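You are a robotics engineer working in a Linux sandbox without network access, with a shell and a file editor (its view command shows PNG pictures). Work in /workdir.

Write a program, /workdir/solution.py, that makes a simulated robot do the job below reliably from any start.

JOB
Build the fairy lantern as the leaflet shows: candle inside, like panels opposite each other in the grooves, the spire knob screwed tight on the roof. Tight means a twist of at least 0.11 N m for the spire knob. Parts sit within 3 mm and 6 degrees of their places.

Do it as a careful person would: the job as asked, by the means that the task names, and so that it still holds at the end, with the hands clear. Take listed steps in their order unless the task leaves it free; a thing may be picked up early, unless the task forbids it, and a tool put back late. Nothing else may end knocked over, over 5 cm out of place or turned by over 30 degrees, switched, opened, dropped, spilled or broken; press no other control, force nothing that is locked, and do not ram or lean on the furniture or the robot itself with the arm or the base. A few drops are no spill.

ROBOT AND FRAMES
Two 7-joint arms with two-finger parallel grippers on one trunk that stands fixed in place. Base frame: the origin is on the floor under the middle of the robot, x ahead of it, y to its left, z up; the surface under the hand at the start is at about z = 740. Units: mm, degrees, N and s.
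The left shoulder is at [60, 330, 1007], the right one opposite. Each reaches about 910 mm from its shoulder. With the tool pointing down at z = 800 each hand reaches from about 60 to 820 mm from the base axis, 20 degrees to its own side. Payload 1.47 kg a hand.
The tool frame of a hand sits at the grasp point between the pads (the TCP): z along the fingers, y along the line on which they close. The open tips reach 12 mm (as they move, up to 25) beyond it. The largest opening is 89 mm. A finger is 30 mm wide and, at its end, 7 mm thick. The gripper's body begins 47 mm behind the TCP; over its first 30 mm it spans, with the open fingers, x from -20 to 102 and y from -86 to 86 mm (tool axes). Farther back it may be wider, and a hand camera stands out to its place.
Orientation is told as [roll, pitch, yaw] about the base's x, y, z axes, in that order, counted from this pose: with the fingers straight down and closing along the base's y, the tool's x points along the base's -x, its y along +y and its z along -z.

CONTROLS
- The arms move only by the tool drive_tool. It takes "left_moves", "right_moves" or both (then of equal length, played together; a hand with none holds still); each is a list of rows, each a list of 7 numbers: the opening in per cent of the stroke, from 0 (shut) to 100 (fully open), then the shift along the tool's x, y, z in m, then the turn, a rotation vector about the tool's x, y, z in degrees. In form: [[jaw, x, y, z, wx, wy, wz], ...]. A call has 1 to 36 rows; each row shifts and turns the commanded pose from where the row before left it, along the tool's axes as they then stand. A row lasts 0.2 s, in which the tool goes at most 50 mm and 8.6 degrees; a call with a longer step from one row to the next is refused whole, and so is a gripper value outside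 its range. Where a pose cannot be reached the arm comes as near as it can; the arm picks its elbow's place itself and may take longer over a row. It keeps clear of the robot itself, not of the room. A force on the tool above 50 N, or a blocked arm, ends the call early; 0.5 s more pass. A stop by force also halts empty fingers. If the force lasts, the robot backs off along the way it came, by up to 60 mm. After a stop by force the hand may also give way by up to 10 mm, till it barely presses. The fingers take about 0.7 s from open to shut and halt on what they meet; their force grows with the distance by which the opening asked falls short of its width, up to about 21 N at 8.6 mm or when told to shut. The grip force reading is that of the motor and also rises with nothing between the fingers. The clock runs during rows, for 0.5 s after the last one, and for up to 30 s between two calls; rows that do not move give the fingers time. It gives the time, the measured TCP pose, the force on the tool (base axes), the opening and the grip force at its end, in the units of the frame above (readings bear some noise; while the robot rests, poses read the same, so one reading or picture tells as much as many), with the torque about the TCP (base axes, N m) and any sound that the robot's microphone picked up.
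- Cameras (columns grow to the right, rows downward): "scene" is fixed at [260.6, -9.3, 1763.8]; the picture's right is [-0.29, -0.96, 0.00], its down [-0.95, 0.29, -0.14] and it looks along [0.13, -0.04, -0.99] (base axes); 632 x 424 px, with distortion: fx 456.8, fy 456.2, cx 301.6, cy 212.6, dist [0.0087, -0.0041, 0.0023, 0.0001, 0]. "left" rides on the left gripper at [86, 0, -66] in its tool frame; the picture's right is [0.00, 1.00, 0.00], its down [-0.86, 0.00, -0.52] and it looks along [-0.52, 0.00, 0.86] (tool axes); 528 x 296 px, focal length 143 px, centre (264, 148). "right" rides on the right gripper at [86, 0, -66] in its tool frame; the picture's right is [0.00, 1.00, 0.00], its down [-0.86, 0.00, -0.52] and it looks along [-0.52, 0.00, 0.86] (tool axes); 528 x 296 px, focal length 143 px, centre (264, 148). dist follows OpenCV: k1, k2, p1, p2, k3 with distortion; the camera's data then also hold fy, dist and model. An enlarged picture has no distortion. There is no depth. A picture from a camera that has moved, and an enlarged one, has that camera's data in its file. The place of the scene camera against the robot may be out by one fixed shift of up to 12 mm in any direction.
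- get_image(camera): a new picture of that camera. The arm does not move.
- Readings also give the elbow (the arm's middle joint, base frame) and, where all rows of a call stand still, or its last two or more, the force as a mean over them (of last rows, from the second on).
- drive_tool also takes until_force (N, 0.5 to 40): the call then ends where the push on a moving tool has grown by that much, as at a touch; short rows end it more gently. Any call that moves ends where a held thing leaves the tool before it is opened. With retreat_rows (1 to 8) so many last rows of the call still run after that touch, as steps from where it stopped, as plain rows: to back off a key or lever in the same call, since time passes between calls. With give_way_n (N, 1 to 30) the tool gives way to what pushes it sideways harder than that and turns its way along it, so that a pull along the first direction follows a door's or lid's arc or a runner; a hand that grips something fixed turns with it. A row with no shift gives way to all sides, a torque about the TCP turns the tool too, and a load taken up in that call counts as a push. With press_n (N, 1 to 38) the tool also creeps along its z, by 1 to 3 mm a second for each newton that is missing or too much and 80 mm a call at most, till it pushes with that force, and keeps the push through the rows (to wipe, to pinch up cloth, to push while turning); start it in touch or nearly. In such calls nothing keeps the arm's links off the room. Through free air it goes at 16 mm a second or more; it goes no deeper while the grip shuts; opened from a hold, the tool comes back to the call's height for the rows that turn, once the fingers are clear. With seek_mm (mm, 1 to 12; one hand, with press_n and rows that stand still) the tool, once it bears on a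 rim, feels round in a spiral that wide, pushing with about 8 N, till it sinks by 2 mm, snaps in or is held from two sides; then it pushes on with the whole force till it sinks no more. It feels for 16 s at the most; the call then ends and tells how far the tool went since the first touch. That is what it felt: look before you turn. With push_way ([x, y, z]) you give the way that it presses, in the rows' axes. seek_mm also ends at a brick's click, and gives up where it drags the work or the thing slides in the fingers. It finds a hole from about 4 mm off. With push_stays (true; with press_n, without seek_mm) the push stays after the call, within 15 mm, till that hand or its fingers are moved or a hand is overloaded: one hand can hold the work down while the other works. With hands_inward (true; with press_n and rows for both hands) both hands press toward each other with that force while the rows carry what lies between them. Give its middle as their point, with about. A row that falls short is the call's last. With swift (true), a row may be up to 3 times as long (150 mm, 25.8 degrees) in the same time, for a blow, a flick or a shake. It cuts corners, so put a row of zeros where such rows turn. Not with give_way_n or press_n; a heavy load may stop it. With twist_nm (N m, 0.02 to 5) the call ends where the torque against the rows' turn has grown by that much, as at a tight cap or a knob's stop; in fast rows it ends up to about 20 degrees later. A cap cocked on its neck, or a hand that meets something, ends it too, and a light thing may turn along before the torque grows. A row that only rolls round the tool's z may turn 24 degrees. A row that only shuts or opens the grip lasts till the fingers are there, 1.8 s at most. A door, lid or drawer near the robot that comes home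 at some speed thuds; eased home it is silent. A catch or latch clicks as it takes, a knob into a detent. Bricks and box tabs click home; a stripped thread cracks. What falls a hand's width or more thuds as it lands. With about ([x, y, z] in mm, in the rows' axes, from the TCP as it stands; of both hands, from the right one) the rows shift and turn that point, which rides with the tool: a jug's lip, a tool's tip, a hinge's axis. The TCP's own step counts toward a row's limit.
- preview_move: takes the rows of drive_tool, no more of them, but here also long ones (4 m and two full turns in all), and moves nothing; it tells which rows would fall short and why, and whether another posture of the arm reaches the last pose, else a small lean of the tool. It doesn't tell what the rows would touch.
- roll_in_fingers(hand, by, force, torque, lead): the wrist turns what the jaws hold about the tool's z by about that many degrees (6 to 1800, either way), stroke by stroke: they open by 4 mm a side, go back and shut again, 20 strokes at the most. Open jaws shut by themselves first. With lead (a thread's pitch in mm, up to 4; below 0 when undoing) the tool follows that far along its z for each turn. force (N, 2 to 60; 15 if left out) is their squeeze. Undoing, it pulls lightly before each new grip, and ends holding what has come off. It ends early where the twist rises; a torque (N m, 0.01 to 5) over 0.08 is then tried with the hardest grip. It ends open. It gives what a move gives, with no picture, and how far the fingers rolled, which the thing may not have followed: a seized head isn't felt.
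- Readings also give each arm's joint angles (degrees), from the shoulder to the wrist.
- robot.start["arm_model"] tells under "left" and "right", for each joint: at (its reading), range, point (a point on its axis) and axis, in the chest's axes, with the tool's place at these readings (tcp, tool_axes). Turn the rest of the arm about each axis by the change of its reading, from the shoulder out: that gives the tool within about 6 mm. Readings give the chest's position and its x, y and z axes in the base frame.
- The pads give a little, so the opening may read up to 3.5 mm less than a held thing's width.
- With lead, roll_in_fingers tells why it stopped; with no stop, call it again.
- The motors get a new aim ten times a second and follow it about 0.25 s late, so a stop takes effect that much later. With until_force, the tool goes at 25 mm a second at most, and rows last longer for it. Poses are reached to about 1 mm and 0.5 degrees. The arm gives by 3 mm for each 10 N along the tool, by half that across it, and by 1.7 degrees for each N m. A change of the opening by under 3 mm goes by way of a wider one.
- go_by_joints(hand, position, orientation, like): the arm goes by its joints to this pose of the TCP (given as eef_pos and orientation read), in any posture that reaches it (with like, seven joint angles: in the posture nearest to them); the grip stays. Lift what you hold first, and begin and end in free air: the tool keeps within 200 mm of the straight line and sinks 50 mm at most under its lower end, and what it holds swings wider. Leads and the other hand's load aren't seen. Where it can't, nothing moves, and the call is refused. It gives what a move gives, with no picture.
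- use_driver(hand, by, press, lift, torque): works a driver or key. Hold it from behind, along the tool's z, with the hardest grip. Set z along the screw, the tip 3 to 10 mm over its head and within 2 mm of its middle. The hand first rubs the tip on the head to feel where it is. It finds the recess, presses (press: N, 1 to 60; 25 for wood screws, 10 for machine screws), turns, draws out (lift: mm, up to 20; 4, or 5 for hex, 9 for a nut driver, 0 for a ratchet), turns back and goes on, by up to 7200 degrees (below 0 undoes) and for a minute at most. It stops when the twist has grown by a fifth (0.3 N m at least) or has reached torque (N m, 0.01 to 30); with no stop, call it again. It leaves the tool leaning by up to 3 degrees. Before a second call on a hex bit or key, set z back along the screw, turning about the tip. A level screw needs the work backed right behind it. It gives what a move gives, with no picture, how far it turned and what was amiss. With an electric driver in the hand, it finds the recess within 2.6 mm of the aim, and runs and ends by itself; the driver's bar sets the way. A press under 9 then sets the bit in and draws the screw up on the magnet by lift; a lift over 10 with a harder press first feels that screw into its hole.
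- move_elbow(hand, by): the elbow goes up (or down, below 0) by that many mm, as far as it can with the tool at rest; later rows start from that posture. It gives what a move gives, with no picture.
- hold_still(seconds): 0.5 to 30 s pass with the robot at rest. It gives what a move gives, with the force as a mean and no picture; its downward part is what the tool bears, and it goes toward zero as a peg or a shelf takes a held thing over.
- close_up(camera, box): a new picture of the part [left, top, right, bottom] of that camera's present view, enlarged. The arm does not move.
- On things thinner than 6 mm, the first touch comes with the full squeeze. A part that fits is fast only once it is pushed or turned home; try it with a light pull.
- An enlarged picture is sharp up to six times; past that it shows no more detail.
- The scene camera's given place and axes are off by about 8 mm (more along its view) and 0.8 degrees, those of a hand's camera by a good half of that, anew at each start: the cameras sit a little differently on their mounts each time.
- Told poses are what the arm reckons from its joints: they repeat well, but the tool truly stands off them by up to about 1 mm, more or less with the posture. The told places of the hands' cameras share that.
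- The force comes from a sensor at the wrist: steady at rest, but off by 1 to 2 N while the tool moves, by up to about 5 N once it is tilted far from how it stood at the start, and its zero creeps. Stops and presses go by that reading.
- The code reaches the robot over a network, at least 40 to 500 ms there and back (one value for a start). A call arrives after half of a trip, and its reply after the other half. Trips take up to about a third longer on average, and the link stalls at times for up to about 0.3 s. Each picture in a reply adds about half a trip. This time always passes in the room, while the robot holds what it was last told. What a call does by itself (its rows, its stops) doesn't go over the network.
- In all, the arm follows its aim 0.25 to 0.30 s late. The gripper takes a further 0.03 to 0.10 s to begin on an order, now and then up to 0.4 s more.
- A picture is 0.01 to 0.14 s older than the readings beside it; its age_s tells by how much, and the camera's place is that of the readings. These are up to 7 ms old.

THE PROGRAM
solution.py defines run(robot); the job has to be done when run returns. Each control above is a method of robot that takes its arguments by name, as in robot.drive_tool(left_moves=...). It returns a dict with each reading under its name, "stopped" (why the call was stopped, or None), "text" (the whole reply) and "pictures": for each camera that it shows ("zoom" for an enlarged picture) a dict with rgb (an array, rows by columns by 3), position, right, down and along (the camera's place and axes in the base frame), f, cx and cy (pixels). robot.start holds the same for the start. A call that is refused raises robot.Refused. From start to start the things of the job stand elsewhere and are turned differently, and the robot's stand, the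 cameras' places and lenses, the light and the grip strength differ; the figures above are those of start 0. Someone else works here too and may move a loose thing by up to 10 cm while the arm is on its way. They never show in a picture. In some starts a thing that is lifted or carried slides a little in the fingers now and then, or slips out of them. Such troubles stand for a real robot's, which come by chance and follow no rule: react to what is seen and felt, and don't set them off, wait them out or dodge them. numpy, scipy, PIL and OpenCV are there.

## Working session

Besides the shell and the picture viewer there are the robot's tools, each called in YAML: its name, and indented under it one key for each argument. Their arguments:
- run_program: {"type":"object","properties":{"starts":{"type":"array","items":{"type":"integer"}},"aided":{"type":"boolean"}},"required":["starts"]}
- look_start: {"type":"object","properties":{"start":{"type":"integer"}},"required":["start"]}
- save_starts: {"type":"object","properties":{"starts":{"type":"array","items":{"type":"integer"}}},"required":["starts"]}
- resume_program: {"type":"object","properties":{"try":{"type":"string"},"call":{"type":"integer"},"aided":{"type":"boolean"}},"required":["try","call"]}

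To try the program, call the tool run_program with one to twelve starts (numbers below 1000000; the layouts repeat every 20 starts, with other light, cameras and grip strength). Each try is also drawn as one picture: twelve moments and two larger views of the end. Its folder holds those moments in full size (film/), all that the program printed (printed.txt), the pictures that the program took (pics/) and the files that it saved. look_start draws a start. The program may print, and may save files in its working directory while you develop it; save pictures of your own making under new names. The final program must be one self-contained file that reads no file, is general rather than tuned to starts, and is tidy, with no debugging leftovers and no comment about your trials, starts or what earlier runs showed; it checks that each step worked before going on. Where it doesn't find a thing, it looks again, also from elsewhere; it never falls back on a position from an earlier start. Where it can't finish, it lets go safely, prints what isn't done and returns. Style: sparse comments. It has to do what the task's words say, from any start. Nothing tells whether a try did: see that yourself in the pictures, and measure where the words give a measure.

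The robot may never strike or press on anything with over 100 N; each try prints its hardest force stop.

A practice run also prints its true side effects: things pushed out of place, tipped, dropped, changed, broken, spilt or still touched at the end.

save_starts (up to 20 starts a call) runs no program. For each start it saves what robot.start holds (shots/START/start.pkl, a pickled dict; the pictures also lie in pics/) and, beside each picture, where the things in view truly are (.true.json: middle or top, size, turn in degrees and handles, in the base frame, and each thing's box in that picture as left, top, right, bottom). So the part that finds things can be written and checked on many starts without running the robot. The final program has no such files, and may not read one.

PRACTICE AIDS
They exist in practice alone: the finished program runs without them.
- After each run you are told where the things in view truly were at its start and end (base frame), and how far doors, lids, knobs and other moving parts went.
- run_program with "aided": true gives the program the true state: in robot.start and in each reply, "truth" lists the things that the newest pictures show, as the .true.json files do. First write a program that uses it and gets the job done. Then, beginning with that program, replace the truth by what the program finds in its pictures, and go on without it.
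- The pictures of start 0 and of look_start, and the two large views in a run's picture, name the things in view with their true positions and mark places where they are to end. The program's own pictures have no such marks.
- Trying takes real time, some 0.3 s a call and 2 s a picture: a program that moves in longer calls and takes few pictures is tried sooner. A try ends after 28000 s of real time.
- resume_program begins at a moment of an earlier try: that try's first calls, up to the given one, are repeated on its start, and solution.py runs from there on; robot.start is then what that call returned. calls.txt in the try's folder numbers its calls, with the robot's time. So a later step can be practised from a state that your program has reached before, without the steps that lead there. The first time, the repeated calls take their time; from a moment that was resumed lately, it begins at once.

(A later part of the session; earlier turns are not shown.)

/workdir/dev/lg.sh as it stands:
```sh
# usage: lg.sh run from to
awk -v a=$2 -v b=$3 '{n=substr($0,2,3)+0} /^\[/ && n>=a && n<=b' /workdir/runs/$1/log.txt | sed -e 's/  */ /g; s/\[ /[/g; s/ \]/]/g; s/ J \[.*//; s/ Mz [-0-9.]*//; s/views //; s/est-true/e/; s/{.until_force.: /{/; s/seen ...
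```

```bash
cd /workdir; cat dev/src/f_job*
```

```text
# ---------------------------------------------------------------- the job

# The places on the base, in the leaflet's order.
STEPS = {
    CANDLE: [pose(Z * (BASE.height - RECESS_DEPTH))],
    POST: [pose((*q * POST_PITCH / 2, BASE.height - TENON)) for q in QUADRANTS],
    MOON: [pose((side * POST_PITCH / 2, 0, BASE.height)) for side in (1, -1)],
    STAR: [pose((0, side * POST_PITCH / 2, BASE.height), rot(Z * 90)) for side in (1, -1)],
    ROOF: [pose(Z * POST.height)],
    KNOB: [pose(Z * (POST.height + ROOF_TOP))],
}

# A part is gripped at `height` on its axis, `depth` beyond the TCP, and built in with the hand pitched by up to
# `pitch`. It meets its place `entry` mm above it. As it may have slid, a second try counts within `slack`.
# Where it sticks, the aim is nudged by `play` along its x and y.
Handling = collections.namedtuple("Handling", "height depth width pitch entry slack play")
HANDLING = {
    CANDLE: Handling(22, 14, 37, 80, RECESS_DEPTH, 10, (2.0, 2.0)),
    POST: Handling(88, 10, 18, 30, TENON, 3.5, (2.2, 2.2)),
    MOON: Handling(84, 10, 3.2, 30, 110, 20, (1.2, 1.5)),
    STAR: Handling(84, 10, 3.2, 30, 110, 20, (1.2, 1.5)),
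    ROOF: Handling(50, 16, 30, 30, TENON, 6, (1.8, 1.8)),
    KNOB: Handling(7.5, 19, 27, 0, 8, 12, (1.5, 1.5)),
}
NUDGES = np.array([(0, 0), (0, 0), (1, 0), (-1, 0), (0, 1), (0, -1)])
# A panel sways across its plane on the way down, so that an edge that rides on a rib drops into the groove.
SWAY = ((92, 0), (82, 2.5), (62, -2.5), (50, 0))
STANDOFF, RELAY = pose(-Z * 70), 60
THREAD, LEAD, STROKE_TURN = 6.0, 1.0, 300
TIGHT, TIGHT_ENOUGH = 0.22, 0.13

# A plan that is not direct first gets a better grip on the part.
Plan = collections.namedtuple("Plan", "cost arm part grip grasp place direct")


class Grip:
    """A way to take a part, with the tool's poses in the part's frame.

    The fingers go `extra` mm deeper unless they meet what the part lies on, and close to `jaw`.
    `relay` is the least cost of getting a better grip from this one.
    """

    def __init__(self, kind, grasp, cost, width, direct, extra=0.0, jaw=0.0):
        self.grasps = [turn @ grasp for turn in turns(kind)]
        self.cost, self.width, self.direct, self.extra, self.jaw = cost, width, direct, extra, jaw
        self.opening = width + (12 if extra else 20)
        if kind.symmetry:
            self.relay = RELAY * (1 if second_grasps(kind, grasp, width) else 3) if extra else NEVER
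        else:
            self.relay = RELAY + 2 * lean(standing(kind, grasp))


def grasp_of(kind, pitch=0):
    """The usual grasp; the finger tips stay above what the part is to stand on."""
    handling, R = HANDLING[kind], tool_axes(90 if kind.symmetry else 0, pitch)
    sin, cos = abs(R[2, 0]), abs(R[2, 2])
    hang = 18 * sin + (tip_reach(handling.width) - handling.depth) * cos + 1.5
    return pose(Z * max(handling.height, hang + RECESS_DEPTH * (kind is CANDLE)) - handling.depth * R[:, 2], R)


def standing(kind, grasp):
    """The attitude nearest to upright in which a part so grasped gets down to the board before the hand does."""
    pitch, hand = np.degrees(np.arctan2(grasp[2, 0], -grasp[2, 2])), carry(grasp, HAND.corners)
    attitudes = (tool_axes(0, share * pitch) @ grasp[:3, :3].T for share in np.linspace(1, 0, 101))
    return next(R for R in attitudes if (hand @ R[2]).min() > (kind.corners @ R[2]).min() + 1.5)


def leaves_room(kind, first, width, second):
    """Whether a hand that holds a part, open by `width`, leaves room for the other to grasp it too."""
    pairs = itertools.product((fingers(round(width)), HAND), (fingers(round(HANDLING[kind].width + 20)), HAND))
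    return 60 < angle_between(first[:3, 2], second[:3, 2]) < 140 and all(
        gap(one, first, other, second) > 4 for one, other in pairs)


def second_grasps(kind, first, width):
    grasps = (turn @ grasp_of(kind) for turn in turns(kind))
    return [grasp for grasp in grasps if leaves_room(kind, first, width, grasp)]


@functools.lru_cache(None)
def grips(kind):
    """Easiest first. A fallen post or panel is taken from the side, a panel also gently by its edges."""
    width, across = HANDLING[kind].width, kind.corners[:, 1].max()
    pitches = [0] + [sign * pitch for pitch in (15, 30, 50, 70, 80, 90, 110, 125) for sign in (1, -1)]
    ways = [Grip(kind, grasp_of(kind, pitch), abs(pitch) / 3, width, abs(pitch) <= HANDLING[kind].pitch)
            for pitch in pitches]
    for height, pitch, sign in itertools.product((12, 28, 48, 68, 88), (65, 90, 115, 135), (1, -1)):
        cost = 20 + (28 + abs(height - 28) + abs(pitch - 90)) / 3
        if kind in RACK_DEPTH:
            R, depth = tool_axes(90, sign * pitch), tip_reach(width) + max(0, across - 10)
            ways.append(Grip(kind, pose(Z * height - depth * R[:, 2], R), cost, width, False, extra=12))
        if kind in PANELS:
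            R, depth = tool_axes(0, sign * pitch), tip_reach(2 * across)
            ways.append(Grip(kind, pose(Z * height - depth * R[:, 2], R), cost + 15, 2 * across, False, extra=10,
                             jaw=2 * across - 5))
    return sorted((way for way in ways if way.direct or way.relay < NEVER), key=lambda way: way.cost)


def squared(part):
    """A part's pose; that of a round one is turned so that its y axis is level."""
    if part.kind.symmetry:
        return part.pose
    axis = part.pose[:3, 2] if lean(part.pose) > 8 else Z
    return pose(part.middle - axis * part.kind.middle[2], rot_between(Z, axis) @ rot(Z * heading(axis)))


def rack_slot(part):
    """The upright pose in the middle of the slot in which a part leant at first."""
    first, middle = part.origins[0], Z * RACK_DEPTH[part.kind] / 2
    return pose(carry(first, middle) - middle, rot(Z * heading(first[:3, 0])))


def misplacement(kind, T, place):
    """How far a pose is from a place, in mm at its middle and in degrees."""
    between = inv(place) @ T
    yaw = wrap(heading(between[:3, 0]), kind.symmetry) if kind.symmetry else 0.0
    return norm(carry(between, kind.middle) - kind.middle), np.hypot(lean(between), yaw)


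class Job(Bench):

    def __init__(self, robot):
        super().__init__(robot)
        self.current, self.failures, self.tried_spots = None, collections.Counter(), []

    def vacant(self, kind):
        return [place for place in STEPS[kind] if not any(part.place is place for part in self.parts)]

    def undone(self):
        return [kind for kind in STEPS if self.vacant(kind)]

    def loose(self, kind):
        """The parts of a kind that are not built in; those that are in the way on the base come first."""
        parts = [part for part in self.parts if part.kind is kind and part.place is None]
        return [part for part in parts if norm(part.middle[:2] - self.base.pose[:2, 3]) < 75] or parts

    # ------------------------------------------------------------ planning

    def approach_cost(self, arm, T, opening, part):
        """What it costs to come to a pose over all that stands about, and then along the fingers."""
        top = max(other.corners[:, 2].max() for other in self.parts)
        margin = arm.linkage.posture(at_height(T @ STANDOFF, top + 50))[1]
        return 0.3 * (self.cost(arm, T @ STANDOFF, opening, part) + NEVER * (margin < 0))

    def pick_cost(self, arm, part, grip, T):
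        cost = self.cost(arm, shifted(T, Z * 2), grip.opening, part) + 40 * abs(T[2, 1]) * (not grip.extra)
        return cost + (cost < NEVER and self.approach_cost(arm, T, grip.opening, part))

    def put_cost(self, arm, part, T):
        handling = HANDLING[part.kind]
        cost = self.cost(arm, T, handling.width + 20, part)
        return cost + (cost < NEVER and sum(0.3 * self.cost(arm, other, handling.width + 20, part)
                                           for other in (shifted(T, Z * (handling.entry + 14)), T @ STANDOFF)))

    def relay_cost(self, arm, part, grip):
        """What a better grip costs: a round part is stood up on the board, any other is handed over."""
        grasp, cost = grip.grasps[0], grip.relay + self.failures[part]
        if part.kind.symmetry:
            return cost
        spots = self.free_spots(part, standing(part.kind, grasp))
        return cost + min((self.put_cost(arm, part, T @ grasp) for T in spots), default=NEVER)

    def plan(self, parts, places):
        """The easiest way to fill the hardest of the places."""
        kind, best = parts[0].kind, [Plan(NEVER, *[None] * 6)] * len(places)
        for grip, arm in itertools.product(grips(kind), self.arms):
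            if all(plan.cost < grip.cost + 3 for plan in best):
                break
            picks = [(self.pick_cost(arm, part, grip, squared(part) @ grasp) + self.failures[arm, part]
                      + 2 * self.failures[arm, part, grip], part, grasp) for part in parts for grasp in grip.grasps]
            cost, part, grasp = min(picks, key=lambda pick: pick[0])
            cost += grip.cost + arm.parked
            for k, place in enumerate(places):
                direct = relay = NEVER
                if cost < best[k].cost and grip.direct and not (kind is POST and lean(part.pose) > 10):
                    direct = cost + min(self.put_cost(arm, part, self.base.pose @ place @ G) for G in grip.grasps)
                if cost + grip.relay < min(direct, best[k].cost):
                    relay = cost + self.relay_cost(arm, part, grip)
                if min(direct, relay) < best[k].cost:
                    best[k] = Plan(min(direct, relay), arm, part, grip, grasp, place, direct <= relay)
        return max(best, key=lambda plan: plan.cost)

    def crowding(self, part, way):
        """What speaks against pushing a part by that much: little room, the table's edge, or that it was tried."""
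        obstacles = self.others(part) + [fixture for fixture in self.fixtures if fixture is not self.board]
        drop = Z * min(0, self.board_z - part.corners[:, 2].min())
        *room, final = (min(gap(part.kind, shifted(part.pose, by), *obstacle) for obstacle in obstacles)
                        for by in (0.3 * way, 0.6 * way, way + drop))
        (x, y, _), edges = part.middle + way, carry(self.board[1], self.board[0].corners)[:, 0]
        outside = max(0, min(edges.min() + 20, part.middle[0]) - x, x - edges.max() + 30)
        tried = sum(np.exp(-norm(spot[:2] - (x, y)) / 30) for spot in self.tried_spots)
        return 15 * np.exp(-np.array(room) / 4).sum() + 100 * np.exp(-final / 25) + 2 * outside + 100 * tried

    def pushes(self, part):
        """Ways to push a part with shut fingers, the hand upright or leaning."""
        ways = [rot(Z * bearing) @ X * far for bearing in range(0, 360, 15) for far in (50, 100)]
        ranked = sorted(((self.crowding(part, way) + norm(way) / 5, way) for way in ways), key=lambda entry: entry[0])
        body, floor = carry(part.pose, part.kind.rough.middle), part.corners[:, 2].min()
        tilts = [np.zeros(3)] + [axis * tilt for axis in (X, -X, Y, -Y) for tilt in (20, 35)]
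        for (crowding, way), arm, side, tilt in itertools.product(ranked[:24], self.arms, (90, -90), tilts):
            start = body - unit(way) * (((body - part.corners) @ unit(way)).max() + 18)
            R = tool_axes(heading(way) + side) @ rot(tilt)
            T = at_height(pose(start - R[:, 2] * tip_reach(0), R), floor + 3 - (fingers(0).corners @ R[2]).min())
            cost = crowding + norm(tilt) / 3 + self.cost(arm, T, 0)
            if cost < NEVER:
                cost += self.approach_cost(arm, T, 0, part)
                cost += max(self.cost(arm, shifted(T, way * share), 0, part) for share in (0.5, 1))
            yield cost, arm, T, way

    # ------------------------------------------------------------ picking

    def push_clear(self, part):
        cost, arm, T, way = min(self.pushes(part), key=lambda push: push[0])
        if cost < NEVER:
            self.tried_spots += [part.middle, part.middle + way]
            arm.jaw = 0
            self.travel(arm, T @ STANDOFF)
            arm.move(T @ pose(-Z * 25))
            if arm.feel(T, force=4) or part.kind in PANELS and arm.feel(shifted(T, -Z * 6), force=4):
                arm.move(shifted(arm.aim, Z))
            if arm.aim[2, 3] < T[2, 3] + 10:
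                arm.feel(shifted(arm.aim, way + unit(way) * 10), force=4)
            arm.move(arm.aim @ STANDOFF, step=15)

    def choose(self, parts, places):
        """Makes the best plan the current one. A part that no hand can take is pushed into the open."""
        plan, part = self.plan(parts, places), parts[0]
        self.current = plan if plan.arm else None
        if plan.arm:
            return plan
        self.failures.clear()
        if part.kind.symmetry == 0 or lean(part.pose) > 20:
            self.push_clear(part)
        raise Lost(part, "lay where no hand could take it")

    def fetch(self, parts, places):
        """Takes hold of one of the parts and leaves the plan for it in `current`."""
        plan, kind = self.choose(parts, places), parts[0].kind
        views = self.examine(plan.arm, plan.part)
        plan = self.choose([plan.part], [plan.place])
        arm, part = plan.arm, plan.part
        part.pose, arm.jaw = squared(part), plan.grip.opening
        self.travel(arm, part.pose @ plan.grasp @ STANDOFF)
        fit = Fit(kind, part.pose, views + [arm.look(part.corners)], [2] * 6, spread=1.5,
                  **self.setting(kind, part, part.pose))
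        if fit.scores[-1] < max(0.15, 0.4 * fit.score):
            raise Lost(part, "is not where it was")
        part.pose = fit.pose
        part.origins.append(fit.pose)
        self.seize(arm, part, fit.pose, plan.grip, plan.grasp)
        if not self.on_stud(part):
            arm.move(shifted(arm.aim, 30 * (part.pose[:3, 2] if lean(part.pose) < 8 else Z)), step=8)
            self.check_grip(arm)

    def seize(self, arm, part, T, grip, grasp):
        """Closes in on a part that has the pose T, and grips it."""
        goal = T @ grasp
        arm.move(goal @ pose(-Z * 60))
        if arm.feel(goal @ pose(Z * grip.extra), force=4 if grip.extra else 6):
            if (inv(goal) @ arm.aim)[2, 3] < (-2 if grip.extra else -6):
                arm.move(arm.aim @ STANDOFF, step=15)
                raise Lost(part, "was in the fingers' way")
            arm.move(arm.aim @ pose(Z * (tip_reach(grip.opening) - tip_reach(grip.width))))
        arm.grip(grip.jaw)
        if not grip.width - 3 < arm.opening < grip.width + 2:
            self.let_go(arm)
            raise Lost(part, "was not gripped well")
        error = inv(arm.tool) @ goal
        arm.load, arm.width = part, arm.opening
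        arm.hold = pose(error[:3, 3] * (1, 0, 1), rot(rotvec(error) * Y)) @ inv(grasp)

    def let_go(self, arm):
        self.others()
        arm.load = None
        arm.grip(min(STROKE, arm.opening + 20))
        arm.move(arm.aim @ STANDOFF, step=15)

    def meetings(self, giver, taker, grip):
        """Ways to hold a part above the base with both hands leaning alike, each to its own side."""
< truncated lines 282-286 >
... rot(Z * (yaw + 90 - 90 * giver.outward)) @ DOWN @ np.array([np.cross(side, down), side, down])
            T = pose(carry(self.base.pose, Z * 215) - R @ part.kind.middle, R)
            aside = T @ grasp @ pose(-Z * 120, rot(Z * roll))
            cost = self.cost(giver, T @ given, giver.width) - 20 * aside[2, 0] + sum(
                self.cost(taker, S, grip.opening, part) for S in (aside, T @ grasp))
            if cost < NEVER / 2:
                yield cost, T, grasp, aside

    def hand_over(self, giver):
        """Has the other hand take the part in the usual way; returns whether there was a way."""
        part, taker, grip = giver.load, self.partner(giver), grips(giver.load.kind)[0]
        meeting = min(self.meetings(giver, taker, grip), key=lambda meeting: meeting[0], default=None)
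        if not meeting:
            return False
        _, T, grasp, aside = meeting
        self.travel(giver, T @ inv(giver.hold))
        taker.jaw = grip.opening
        self.cross(taker, aside)
        views = [taker.look(part.corners)]
        taker.move(T @ grasp @ STANDOFF, step=15, rest=2)
        views.append(taker.look(part.corners))
        hand = [(shape, giver.tool) for shape in (fingers(round(giver.width)), HAND)]
        swings = [giver.tool @ pose(Z * 20, rot(Y * angle)) @ pose(-Z * 20) for angle in (0, -20, 20, -40, 40, -60, 60)]
        guesses = [swing @ giver.hold @ pose(Z * along) for swing in swings for along in (0, -10, 10, -20, 20)]
        fit = best_fit(part.kind, guesses, views, [5, 5, 5, 8, 8, 8], others=hand)
        self.check_grip(giver)
        if fit.score < GLIMPSED:
            return False
        giver.hold = inv(giver.tool) @ fit.pose
        if lean(inv(T) @ fit.pose) > 20 or not leaves_room(part.kind, inv(giver.hold), giver.width, grasp):
            raise Trouble(f"a {part.kind.name} has moved in the fingers")
        self.seize(taker, part, fit.pose, grip, grasp)
        self.let_go(giver)
        giver.move(giver.aim @ STANDOFF)
        self.current = self.current._replace(arm=taker, grip=grip, direct=True)
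        return True

    # ------------------------------------------------------------ putting

    def track_base(self, views):
        guess, freedom = at_height(self.base.pose, self.board_z), [3, 3, 0.5, 0.01, 0.01, 3]
        options = self.setting(BASE, self.base, guess)
        fit = Fit(BASE, guess, views, freedom, spread=1.5, **options)
        if fit.score < 0.55:
            fit = max(fit, best_fit(BASE, [guess], views, freedom, **options), key=lambda fit: fit.score)
        if fit.score < 0.4:
            raise Lost(self.base, "is not where it was")
        self.base.pose = fit.pose

    def track_load(self, arm, view, pushed):
        """Sees whether the part has slid down in the fingers, or given way in them when it was pushed."""
        part = arm.load
        options = dict(frame=arm.tool @ pose(Z * HANDLING[part.kind].depth), others=self.others(part), spread=1.2)
        fits = [Fit(part.kind, shifted(part.pose, -Z * drop), [view],
                    [0.3, 0.3, 1.0 if drop or pushed else 0.4, 0.2, 3 if pushed else 0.4, 0.3], **options)
                for drop in sorted(range(-6 * pushed, 19, 3), key=abs)]
        scores = np.array([fit.score for fit in fits])
        least_slide = np.argmax(scores >= scores.max() - 0.18 * np.ptp(scores))
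        arm.hold = inv(arm.tool) @ fits[least_slide].pose

    def put(self, arm, place):
        """Lowers the held part into its place and keeps hold of it."""
        part, handling = arm.load, HANDLING[arm.load.kind]
        if part.kind is KNOB:
            yaw = self.stroke_start(arm) - yaw_and_tip(self.base.pose @ place @ inv(arm.hold))[0]
            turned = place @ pose(R=rot(Z * yaw))
        else:
            turned = min((place @ turn for turn in turns(part.kind) if lean(turn @ inv(arm.hold)) > 60),
                         key=lambda T: self.put_cost(arm, part, self.base.pose @ T @ inv(arm.hold)))

        def goal(height, nudge=(0, 0)):
            return shifted(self.base.pose @ turned @ pose((*nudge, 0)) @ inv(arm.hold), Z * height)

        def short():
            self.check_grip(arm)
            return arm.tool[2, 3] - goal(0)[2, 3]

        hover = handling.entry + 14
        self.travel(arm, goal(hover))
        for attempt, nudge in enumerate(NUDGES * handling.play):
            self.others()
            view = arm.look(np.vstack([part.corners, self.base.corners]))
            self.track_load(arm, view, pushed=attempt > 0)
            self.track_base([view])
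            arm.move(goal(hover - 6, nudge), step=15, rest=1)
            sway = [goal(height, nudge + (aside, 0)) for height, aside in SWAY if part.kind in PANELS]
            arm.feel(goal(-12, nudge), via=sway)
            if part.kind in (CANDLE, POST, ROOF) and 2.5 < short() < 24:
                arm.press()
            if short() < (handling.slack if attempt or part.kind is KNOB else 2.5):
                return
            arm.move(at_height(arm.aim, goal(hover)[2, 3]), step=10, rest=3)
        raise Trouble(f"a {part.kind.name} does not go into its place")

    def fit_in_place(self, part, place, views, freedom=(0.7, 0.7, 0.4, 1, 1, 1)):
        return best_fit(part.kind, [self.base.pose @ place], views, freedom, others=self.others(part),
                        sunk=max(0.0, BASE.height - place[2, 3]))

    def inspect(self, arm, part, place):
        """Counts a part as built in only once it is seen in its place; returns the views."""
        part.place, part.pose = None, self.base.pose @ place
        views = self.look_round(arm, part, np.vstack([part.corners, self.base.corners]))
        self.track_base(views)
        there, free = self.fit_in_place(part, place, views), self.fit_in_place(part, place, views, (3, 3, 5, 4, 4, 4))
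        fit = there if there.score > free.score - 0.08 else free
        if fit.score < FOUND:
            raise Lost(part, "is not in its place")
        seat = self.base.pose @ place
        part.pose = at_height(fit.pose, max(fit.pose[2, 3], seat[2, 3]))  # nothing sits lower than its seat
        distance, angle = misplacement(part.kind, part.pose, seat)
        if distance > 2.8 or angle > 5.5:
            raise Askew(f"a {part.kind.name} sits {distance:.1f} mm and {angle:.1f} degrees off")
        part.place = place
        return views

    def review(self, arm, views, latest):
        """Inspects again each built part that should show in the views and does not."""
        for part, place in [(part, part.place) for part in self.parts if part.place is not None]:
            fit = self.fit_in_place(part, place, views)
            if fit.seen > 100 and fit.score < 0.38:
                try:
                    self.inspect(arm, part, place)
                except Askew:
                    if part.kind is POST and latest.kind in PANELS:  # the panel wedges it and has to come out
                        part.place, latest.place = place, None
                    raise

    def free_spots(self, part, attitude):
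        """Poses for a part on the board round the base."""
        obstacles = self.others(part) + [fixture for fixture in self.fixtures if fixture is not self.board]
        for bearing, radius in itertools.product(range(0, 360, 45), (130, 190)):
            spot = carry(self.base.pose, rot(Z * bearing) @ X * radius)
            patch = prism([(part.kind.radius, part.kind.radius, self.board_z - 5)], spot)
            if self.board[0].distance(carry(inv(self.board[1]), patch)).max() < 0:
                for R in (rot(Z * yaw) @ attitude for yaw in range(0, 360, 45)):
                    T = pose(spot - R @ part.kind.middle * (1, 1, 0) - Z * (part.kind.corners @ R[2]).min(), R)
                    if all(gap(part.kind, T, *obstacle) > 25 for obstacle in obstacles):
                        yield T

    def set_down(self, arm):
        """Puts the load back in its rack if it can; else on the board, as it lay or standing."""
        part, kind, grasp = arm.load, arm.load.kind, inv(arm.hold)
        racked = kind in RACK_DEPTH and self.current.direct
        choices = [[rack_slot(part) @ turn for turn in turns(kind)] if racked else [],
                   self.free_spots(part, part.origins[-1][:3, :3]) if kind.symmetry else [],
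                   self.free_spots(part, standing(kind, grasp)), part.origins[-1:]]
        for spots in choices:
            cost, goal = min(((self.put_cost(arm, part, T @ grasp), T @ grasp) for T in spots),
                             key=lambda option: option[0], default=(NEVER, None))
            if cost < NEVER:
                with contextlib.suppress(OutOfReach):
                    self.travel(arm, shifted(goal, Z * 40))
                    arm.feel(shifted(goal, -Z * 6), force=4)
                    return self.let_go(arm)
        raise Trouble(f"there is no room to set a {kind.name} down")

    # ------------------------------------------------------------ screwing

    def on_stud(self, part):
        return part.kind is KNOB and misplacement(KNOB, part.pose, self.base.pose @ STEPS[KNOB][0])[0] < THREAD + 3

    def stroke_start(self, arm):
        return arm.linkage.bearing(self.base.pose) + STROKE_TURN / 2 + 180 * arm.outward

    def twist(self, arm):
        arm.drive([arm.row()] * 3)
        return arm.moment[2]

    def stroke(self, arm, at):
        """Turns the knob through the poses at(degrees), slowly where it resists; returns whether it got tight."""
        zero, turned, twists = self.twist(arm), 0, [0.0]
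        while turned < STROKE_TURN:
            if len(twists) > 3 and max(twists[-3:]) < 0.04 or turned == 0:
                if not arm.move(*map(at, np.linspace(turned, STROKE_TURN, 14)[1:]), twist_nm=0.06):
                    return False
                turned, twists = (yaw_and_tip(at(0))[0] - yaw_and_tip(arm.tool)[0] + 20) % 360 - 20, [0.0]
            self.check_grip(arm)
            turned += 4
            arm.move(at(turned))
            twists.append(self.twist(arm) - zero)
            if twists[-1] > TIGHT or sum(twist > TIGHT_ENOUGH for twist in twists) > 8:  # a weak grip slips round
                arm.move(at(turned - 4))
                return True
        return False

    def screw(self, arm):
        """Turns the knob down, stroke by stroke, until it is tight."""
        knob, grasp, start = arm.load, inv(arm.hold), self.stroke_start(arm)
        *axis, seat = (self.base.pose @ STEPS[KNOB][0])[:3, 3]
        height = (arm.aim @ arm.hold)[2, 3]

        def at(turn):
            T = pose((*axis, max(height - LEAD * turn / 360, seat - 0.5))) @ grasp
            return twisted(T, np.r_[0, 0, 0, Z * (start - turn - yaw_and_tip(T)[0])], np.r_[axis, 0])

        for done in range(1, 13):
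            if arm.off(at(0)) > 10:
                arm.grip(HANDLING[KNOB].width + 14)
                arm.move(at(0), rest=1)
                arm.grip(0)
            if self.stroke(arm, at):
                return self.let_go(arm)
            self.check_grip(arm)
            height, grasp = seat + THREAD - done * LEAD * STROKE_TURN / 360, grasp_of(KNOB)
        self.let_go(arm)
        raise Lost(knob, "does not get tight")

    # ------------------------------------------------------------ the whole

    def next_move(self, kind):
        """Parts to take and places for them. A panel in the way of a missing post goes back to its rack first."""
        for part, place in itertools.product(self.parts, self.vacant(POST)):
            if part.kind in PANELS and norm((part.middle - (self.base.pose @ place)[:3, 3])[:2]) < 50:
                part.place = None
                return [part], [inv(self.base.pose) @ rack_slot(part)]
        if not self.loose(kind):
            self.take_stock(self.survey())
        if not self.loose(kind):
            raise Trouble(f"a {kind.name} is nowhere to be seen")
        return self.loose(kind), self.vacant(kind)

    def dropped_in(self, part):
        """Whether a part that was lost sits well in a place; it then stays there."""
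        arm = min(self.arms, key=lambda arm: arm.parked)
        for place in () if part.kind in (BASE, KNOB) else self.vacant(part.kind):
            if misplacement(part.kind, part.pose, self.base.pose @ place)[0] < 5:
                with contextlib.suppress(Askew, Lost):
                    self.review(arm, self.inspect(arm, part, place), part)
        return part.place is not None

    def step(self, kind):
        holder = next((arm for arm in self.arms if arm.load), None)
        if not holder:
            self.fetch(*self.next_move(kind))
        elif self.failures[holder, holder.load] > 2:
            return self.set_down(holder)
        _, arm, part, _, _, place, direct = self.current
        if not direct and not (part.kind.symmetry and self.hand_over(arm)):
            self.failures[part] += RELAY
            return self.set_down(arm)
        arm = self.current.arm
        if part.kind is not kind:
            return self.set_down(arm)
        if not self.on_stud(part):
            self.put(arm, place)
        if kind is KNOB:
            self.screw(arm)
        else:
            self.let_go(arm)
        self.review(arm, self.inspect(arm, part, place), part)

    def build(self):
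        self.explore()
        tries, lost = collections.Counter(), None
        while undone := self.undone():
            kind = undone[0]
            tries[kind] += 1
            if tries[kind] > len(STEPS[kind]) + 14:
                raise Trouble(f"a {kind.name} cannot be built in")
            try:
                if lost and not any(arm.load is lost for arm in self.arms):
                    self.find_again(lost, [self.base.pose @ place for place in STEPS.get(lost.kind, ())])
                found, lost = lost, None
                if not (found and self.dropped_in(found)):
                    self.step(kind)
            except Trouble as trouble:
                print(f"Trying again: {trouble}.")
                lost = trouble.part if isinstance(trouble, Lost) else lost
                if self.current:
                    _, arm, part, grip, *_ = self.current
                    for key in (arm, part), (arm, part, grip):
                        self.failures[key] = 4 * self.failures[key] + 2

    def finish(self):
        for arm in self.arms:
            with contextlib.suppress(Trouble):
                if arm.load and self.on_stud(arm.load):
                    self.let_go(arm)
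                elif arm.load:
                    self.set_down(arm)
            with contextlib.suppress(Trouble):
                if not arm.parked:
                    self.park(arm)


def run(robot):
    job = Job(robot)
    try:
        job.build()
        print("The lantern is built.")
    except (Trouble, robot.Refused) as trouble:
        undone = ", ".join(kind.name for kind in job.undone())
        print(f"Stopped, as {trouble}. Not done: {undone}.")
    job.finish()
```

```bash
cd /workdir; sh dev/lg.sh 046_start1128 235 345 190
```

```text
[236 489] track_load slid -0.0 [446.2 -7.2 944.7] lean 0.1 yaw 90.1 
[236 489] fit base [67] sc 0.73 [73] moved [0.2 -0.2 0.4 0 0 -0] [446.3 35.1 761.3] lean 0.0 yaw 0.1 
[238 496] drive 30 {6.0} STOPPED left tcp [446.4 -8.2 908.8] yaw 180 tip [0.1 0.1] w 3.0 F [0.1 0.1 -1.4]
[240 499] track_load slid -6.0 [446.7 -7.2 951.2] lean 0.3 yaw 90.1 
[240 499] fit base [68] sc 0.74 [75] moved [0.2 0.2 0.4 0 0 0] [446.5 35.3 761.4] lean 0.0 yaw 0.1 
[242 505] drive 30 {6.0} STOPPED left tcp [446.5 -7.6 907.9] yaw -180 tip [-0.1 -0] w 3.0 F [-0.5 -0.3 -1.4]
[244 508] track_load slid -3.0 [446.4 -7.6 949.3] lean 0.4 yaw 90.0 
[244 508] fit base [69] sc 0.69 [70] moved [-0.2 -0.2 0.3 0 0 0.1] [446.3 35.2 761.2] lean 0.0 yaw 0.2 
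[246 514] drive 30 {6.0} STOPPED left tcp [445.8 -6.9 908] yaw -180 tip [0 -0.3] w 3.0 F [0.5 0.5 -1.5]
[248 517] track_load slid 18.0 [446.3 -6 927.2] lean 0.1 yaw 90.1 
[248 517] fit base [70] sc 0.70 [70] moved [0.1 -0.1 0.2 0 0 0.1] [446.4 35.1 761.1] lean 0.0 yaw 0.3 
[250 525] drive 30 {6.0} STOPPED left tcp [446 -9.7 892.1] yaw -180 tip [-0.1 0.1] w 3.0 F [0.4 -0.3 0]
[250 525] put dz 18.3 left tcp [446 -9.7 892.1] yaw -180 tip [-0.1 0.1] w 3.0 F [0.4 -0.3 0]
[256 534] fit base [71, 72] sc 0.79 [80 78] moved [0.1 -0 1 0 0 -0.3] [446.5 35 761.9] lean 0.0 yaw 0.0 
[256 534] fit star [71, 72] sc 0.69 [83 62] moved [-0.5 0 0 0 -0.1 0.1] [446.5 -8 821.5] lean 0.1 yaw 90.1 
[256 534] fit star [71, 72] sc 0.78 [79 81] moved [-1.4 1.4 -0.2 0.8 0.9 -0.2] [445.1 -8.8 821.2] lean 1.2 yaw 89.9 
[256 534] inspect ok 
[256 534] plan star cost 11.2 left at [397 297.2 803.4] pitch 0 w 3 -> [0 42.5 20] 
[261 547] fit star [73, 74] sc 0.85 [87 87] moved [-0.2 0.1 -0.2 0.6 -2.8 -0.1] [396.8 297.3 803.2] lean 5.4 yaw -0.0 
[261 547] plan star cost 15.6 left at [396.8 297.3 803.2] pitch 0 w 3 -> [0 42.5 20] 
[265 553] fit star [73, 74, 75] sc 0.86 [87 87 86] moved [-0.1 0.1 -0.4 -0 -0.3 -0.1] [396.7 297.4 802.8] lean 5.7 yaw -0.1 
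[268 559] seize left tcp [392 297 847.3] yaw 90 tip [0.1 -5.8] w 3.0 F [1.2 -0.2 -0.1]
[271 565] track_load slid 18.0 [445.8 76.4 929.8] lean 0.3 yaw 89.8 
[271 565] fit base [76] sc 0.70 [71] moved [-0.2 -0.3 0.4 0 0 0] [446.3 34.7 761.3] lean 0.0 yaw 0.1 
[273 568] drive 29 {6.0} STOPPED left tcp [447.5 75.7 986.3] yaw -180 tip [0.3 -0.1] w 3.0 F [0.8 0 1.1]
[275 570] track_load slid -3.1 [445.7 75.1 946.7] lean 0.5 yaw 90.3 
[275 570] fit base [77] sc 0.70 [71] moved [0.1 0.4 0.4 0 0 0.1] [446.4 35.1 761.4] lean 0.0 yaw 0.2 
[277 576] drive 30 {6.0} STOPPED left tcp [448.6 75.6 941.4] yaw 180 tip [-0.4 -0.7] w 3.0 F [1.8 0.6 0.8]
[279 579] track_load slid -6.0 [446.7 74.9 950.6] lean 0.4 yaw 89.7 
[279 579] fit base [78] sc 0.67 [67] moved [-0.8 -0.6 0.3 0 0 0] [445.6 34.6 761.3] lean 0.0 yaw 0.2 
[281 588] drive 30 {6.0} STOPPED left tcp [447.8 78.3 866.7] yaw -180 tip [0 -0.6] w 3.0 F [0.7 0.2 -0.5]
[281 588] put dz -7.9 left tcp [447.8 78.3 866.7] yaw -180 tip [0 -0.6] w 3.0 F [0.7 0.2 -0.5]
[287 597] fit base [79, 80] sc 0.58 [60 56] moved [0.6 0.2 0.6 0 0 0.1] [446.2 34.8 761.6] lean 0.0 yaw 0.3 
[287 597] fit star [79, 80] sc 0.43 [35 48] moved [0.6 -0 -0 -0 -0.3 -0.5] [445.9 77.9 821.1] lean 0.3 yaw 89.8 
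[287 597] fit star [79, 80] sc 0.44 [40 50] moved [0.7 0 -1 -0.4 -0.3 -0.7] [445.9 78 820.1] lean 0.5 yaw 89.6 
[287 597] TROUBLE in inspect : a star is not in its place
[294 610] find_again [379.8 75.4 806.6] lean 2.8 yaw 86.4 cpu 14.3
[294 610] plan star cost 41.4 right at [379.8 75.4 806.6] pitch 0 w 3 -> [0 42.5 20] 
[302 638] fit star [84, 85] sc 0.59 [60 62] moved [2.5 -1.9 3.3 -8.4 -1.6 3.8] [381.7 77.8 810] lean 11.0 yaw 90.3 
[302 638] plan star cost 34.7 right at [381.7 77.8 810] pitch 0 w 3 -> [0 42.5 20] 
[304 643] fit star [84, 85, 86] sc 0.64 [60 62 74] moved [0.1 -0.2 0.1 -0.7 0 -0] [381.8 77.9 810.1] lean 11.6 yaw 90.3 
[307 649] seize right tcp [372.9 78 854.1] yaw -180 tip [-0 -11.4] w 3.0 F [0.1 -0.2 0.2]
[310 654] track_load slid -0.0 [445.4 76.7 945.5] lean 0.1 yaw 90.4 
[310 654] fit base [87] sc 0.54 [55] moved [-0.8 -0.2 0.2 0 0 0.1] [445.3 34.6 761.1] lean 0.0 yaw 0.4 
[310 654] fit base [87] sc 0.55 [55] moved [-0.8 -0.2 0.2 0 0 0.1] [445.4 34.6 761.1] lean 0.0 yaw 0.4 
[312 660] drive 30 {6.0} STOPPED right tcp [444.8 79.3 949.3] yaw -180 tip [-0.1 -0] w 3.0 F [0.3 -0.3 -0.1]
[314 662] track_load slid -0.1 [445.3 80 945.3] lean 0.5 yaw 90.5 
[314 662] fit base [88] sc 0.52 [53] moved [0.1 0.2 0.1 0 0 -0] [445.5 34.8 761.1] lean 0.0 yaw 0.4 
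[314 662] fit base [88] sc 0.52 [53] moved [0.1 0.2 0.1 0 0 -0] [445.5 34.8 761.1] lean 0.0 yaw 0.4 
[316 668] drive 30 {6.0} STOPPED right tcp [445.7 79.7 948.8] yaw -180 tip [-0 0.1] w 3.0 F [0.1 -0.2 0.1]
[318 670] track_load slid -0.1 [444.6 79.8 943.9] lean 0.2 yaw 90.5 
[318 670] fit base [89] sc 0.53 [54] moved [0 -0 0.1 0 0 0] [445.5 34.8 761.1] lean 0.0 yaw 0.4 
[318 670] fit base [89] sc 0.53 [54] moved [0 -0 0.1 0 0 0] [445.5 34.8 761.1] lean 0.0 yaw 0.4 
[320 676] drive 30 {6.0} STOPPED right tcp [445.4 80.4 947.3] yaw -180 tip [0.2 0.4] w 3.0 F [0.3 -0.2 0]
[322 678] track_load slid -0.1 [444.6 80.5 945.1] lean 0.3 yaw 90.2 
[322 678] fit base [90] sc 0.53 [54] moved [0 -0.2 0.2 0 0 0] [445.5 34.6 761.1] lean 0.0 yaw 0.4 
[322 678] fit base [90] sc 0.53 [54] moved [0.1 -0.2 0.2 0 0 0] [445.5 34.6 761.1] lean 0.0 yaw 0.4 
[324 684] drive 30 {6.0} STOPPED right tcp [444.9 78.1 945.6] yaw -180 tip [-0.1 0.3] w 3.0 F [0.2 -0.2 -0.3]
[326 687] track_load slid -0.1 [444.5 78.2 945.1] lean 0.1 yaw 90.2 
[326 687] fit base [91] sc 0.55 [55] moved [-0 0 0.2 0 0 -0] [445.5 34.6 761.2] lean 0.0 yaw 0.4 
[326 687] fit base [91] sc 0.55 [55] moved [-0 0 0.2 0 0 -0] [445.5 34.6 761.2] lean 0.0 yaw 0.4 
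[328 692] drive 30 {6.0} STOPPED right tcp [443.1 78.6 945] yaw -180 tip [-0.1 0.8] w 3.0 F [0.2 -0.2 1.1]
[330 695] track_load slid -0.1 [443.8 79.1 944.7] lean 0.1 yaw 90.3 
[330 695] fit base [92] sc 0.54 [55] moved [0.4 0.1 0.2 0 0 -0.1] [445.9 34.7 761.1] lean 0.0 yaw 0.3 
[330 695] fit base [92] sc 0.54 [55] moved [0.4 0.1 0.2 0 0 -0.1] [445.9 34.7 761.1] lean 0.0 yaw 0.3 
[332 701] drive 30 {6.0} STOPPED right tcp [447.2 78.6 944.6] yaw -180 tip [0.1 0.6] w 3.0 F [0.6 -0.2 -0.1]
[333 703] TROUBLE in put : a star does not go into its place
[335 705] track_load slid -0.0 [445.5 77.8 944.8] lean 0.2 yaw 90.4 
[335 705] fit base [93] sc 0.54 [54] moved [-0.2 0.1 0.2 0 0 -0] [445.7 34.8 761.2] lean 0.0 yaw 0.3 
[335 705] fit base [93] sc 0.54 [55] moved [-0.2 0.1 0.2 0 0 -0] [445.7 34.8 761.2] lean 0.0 yaw 0.3 
[337 711] drive 30 {6.0} STOPPED right tcp [446.2 79 942.8] yaw -180 tip [0.2 0.5] w 3.0 F [0.2 0 0.1]
[339 713] track_load slid -0.0 [446 79.5 945.2] lean 0.1 yaw 90.4 
[339 713] fit base [94] sc 0.53 [53] moved [-0 0.1 0.1 0 0 0.1] [445.7 34.9 761.1] lean 0.0 yaw 0.4 
[339 713] fit base [94] sc 0.53 [53] moved [0 0.1 0.1 0 0 0.1] [445.7 34.9 761.1] lean 0.0 yaw 0.3 
[341 720] drive 30 {6.0} STOPPED right tcp [445.7 77.8 942.1] yaw -180 tip [0.1 0.1] w 3.0 F [0.5 -0.3 -0.2]
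[343 722] track_load slid -3.0 [446 78 947.5] lean 0.3 yaw 90.4 
[343 722] fit base [95] sc 0.54 [55] moved [-0.2 -0.2 0.2 0 0 -0.2] [445.6 34.7 761.1] lean 0.0 yaw 0.2 
[343 722] fit base [95] sc 0.54 [55] moved [-0.2 -0.2 0.2 0 0 -0.2] [445.6 34.7 761.1] lean 0.0 yaw 0.2 
[345 728] drive 30 {6.0} STOPPED right tcp [446.1 80.5 941.6] yaw 180 tip [0.3 1] w 3.0 F [0.3 -0.4 0.1]
```

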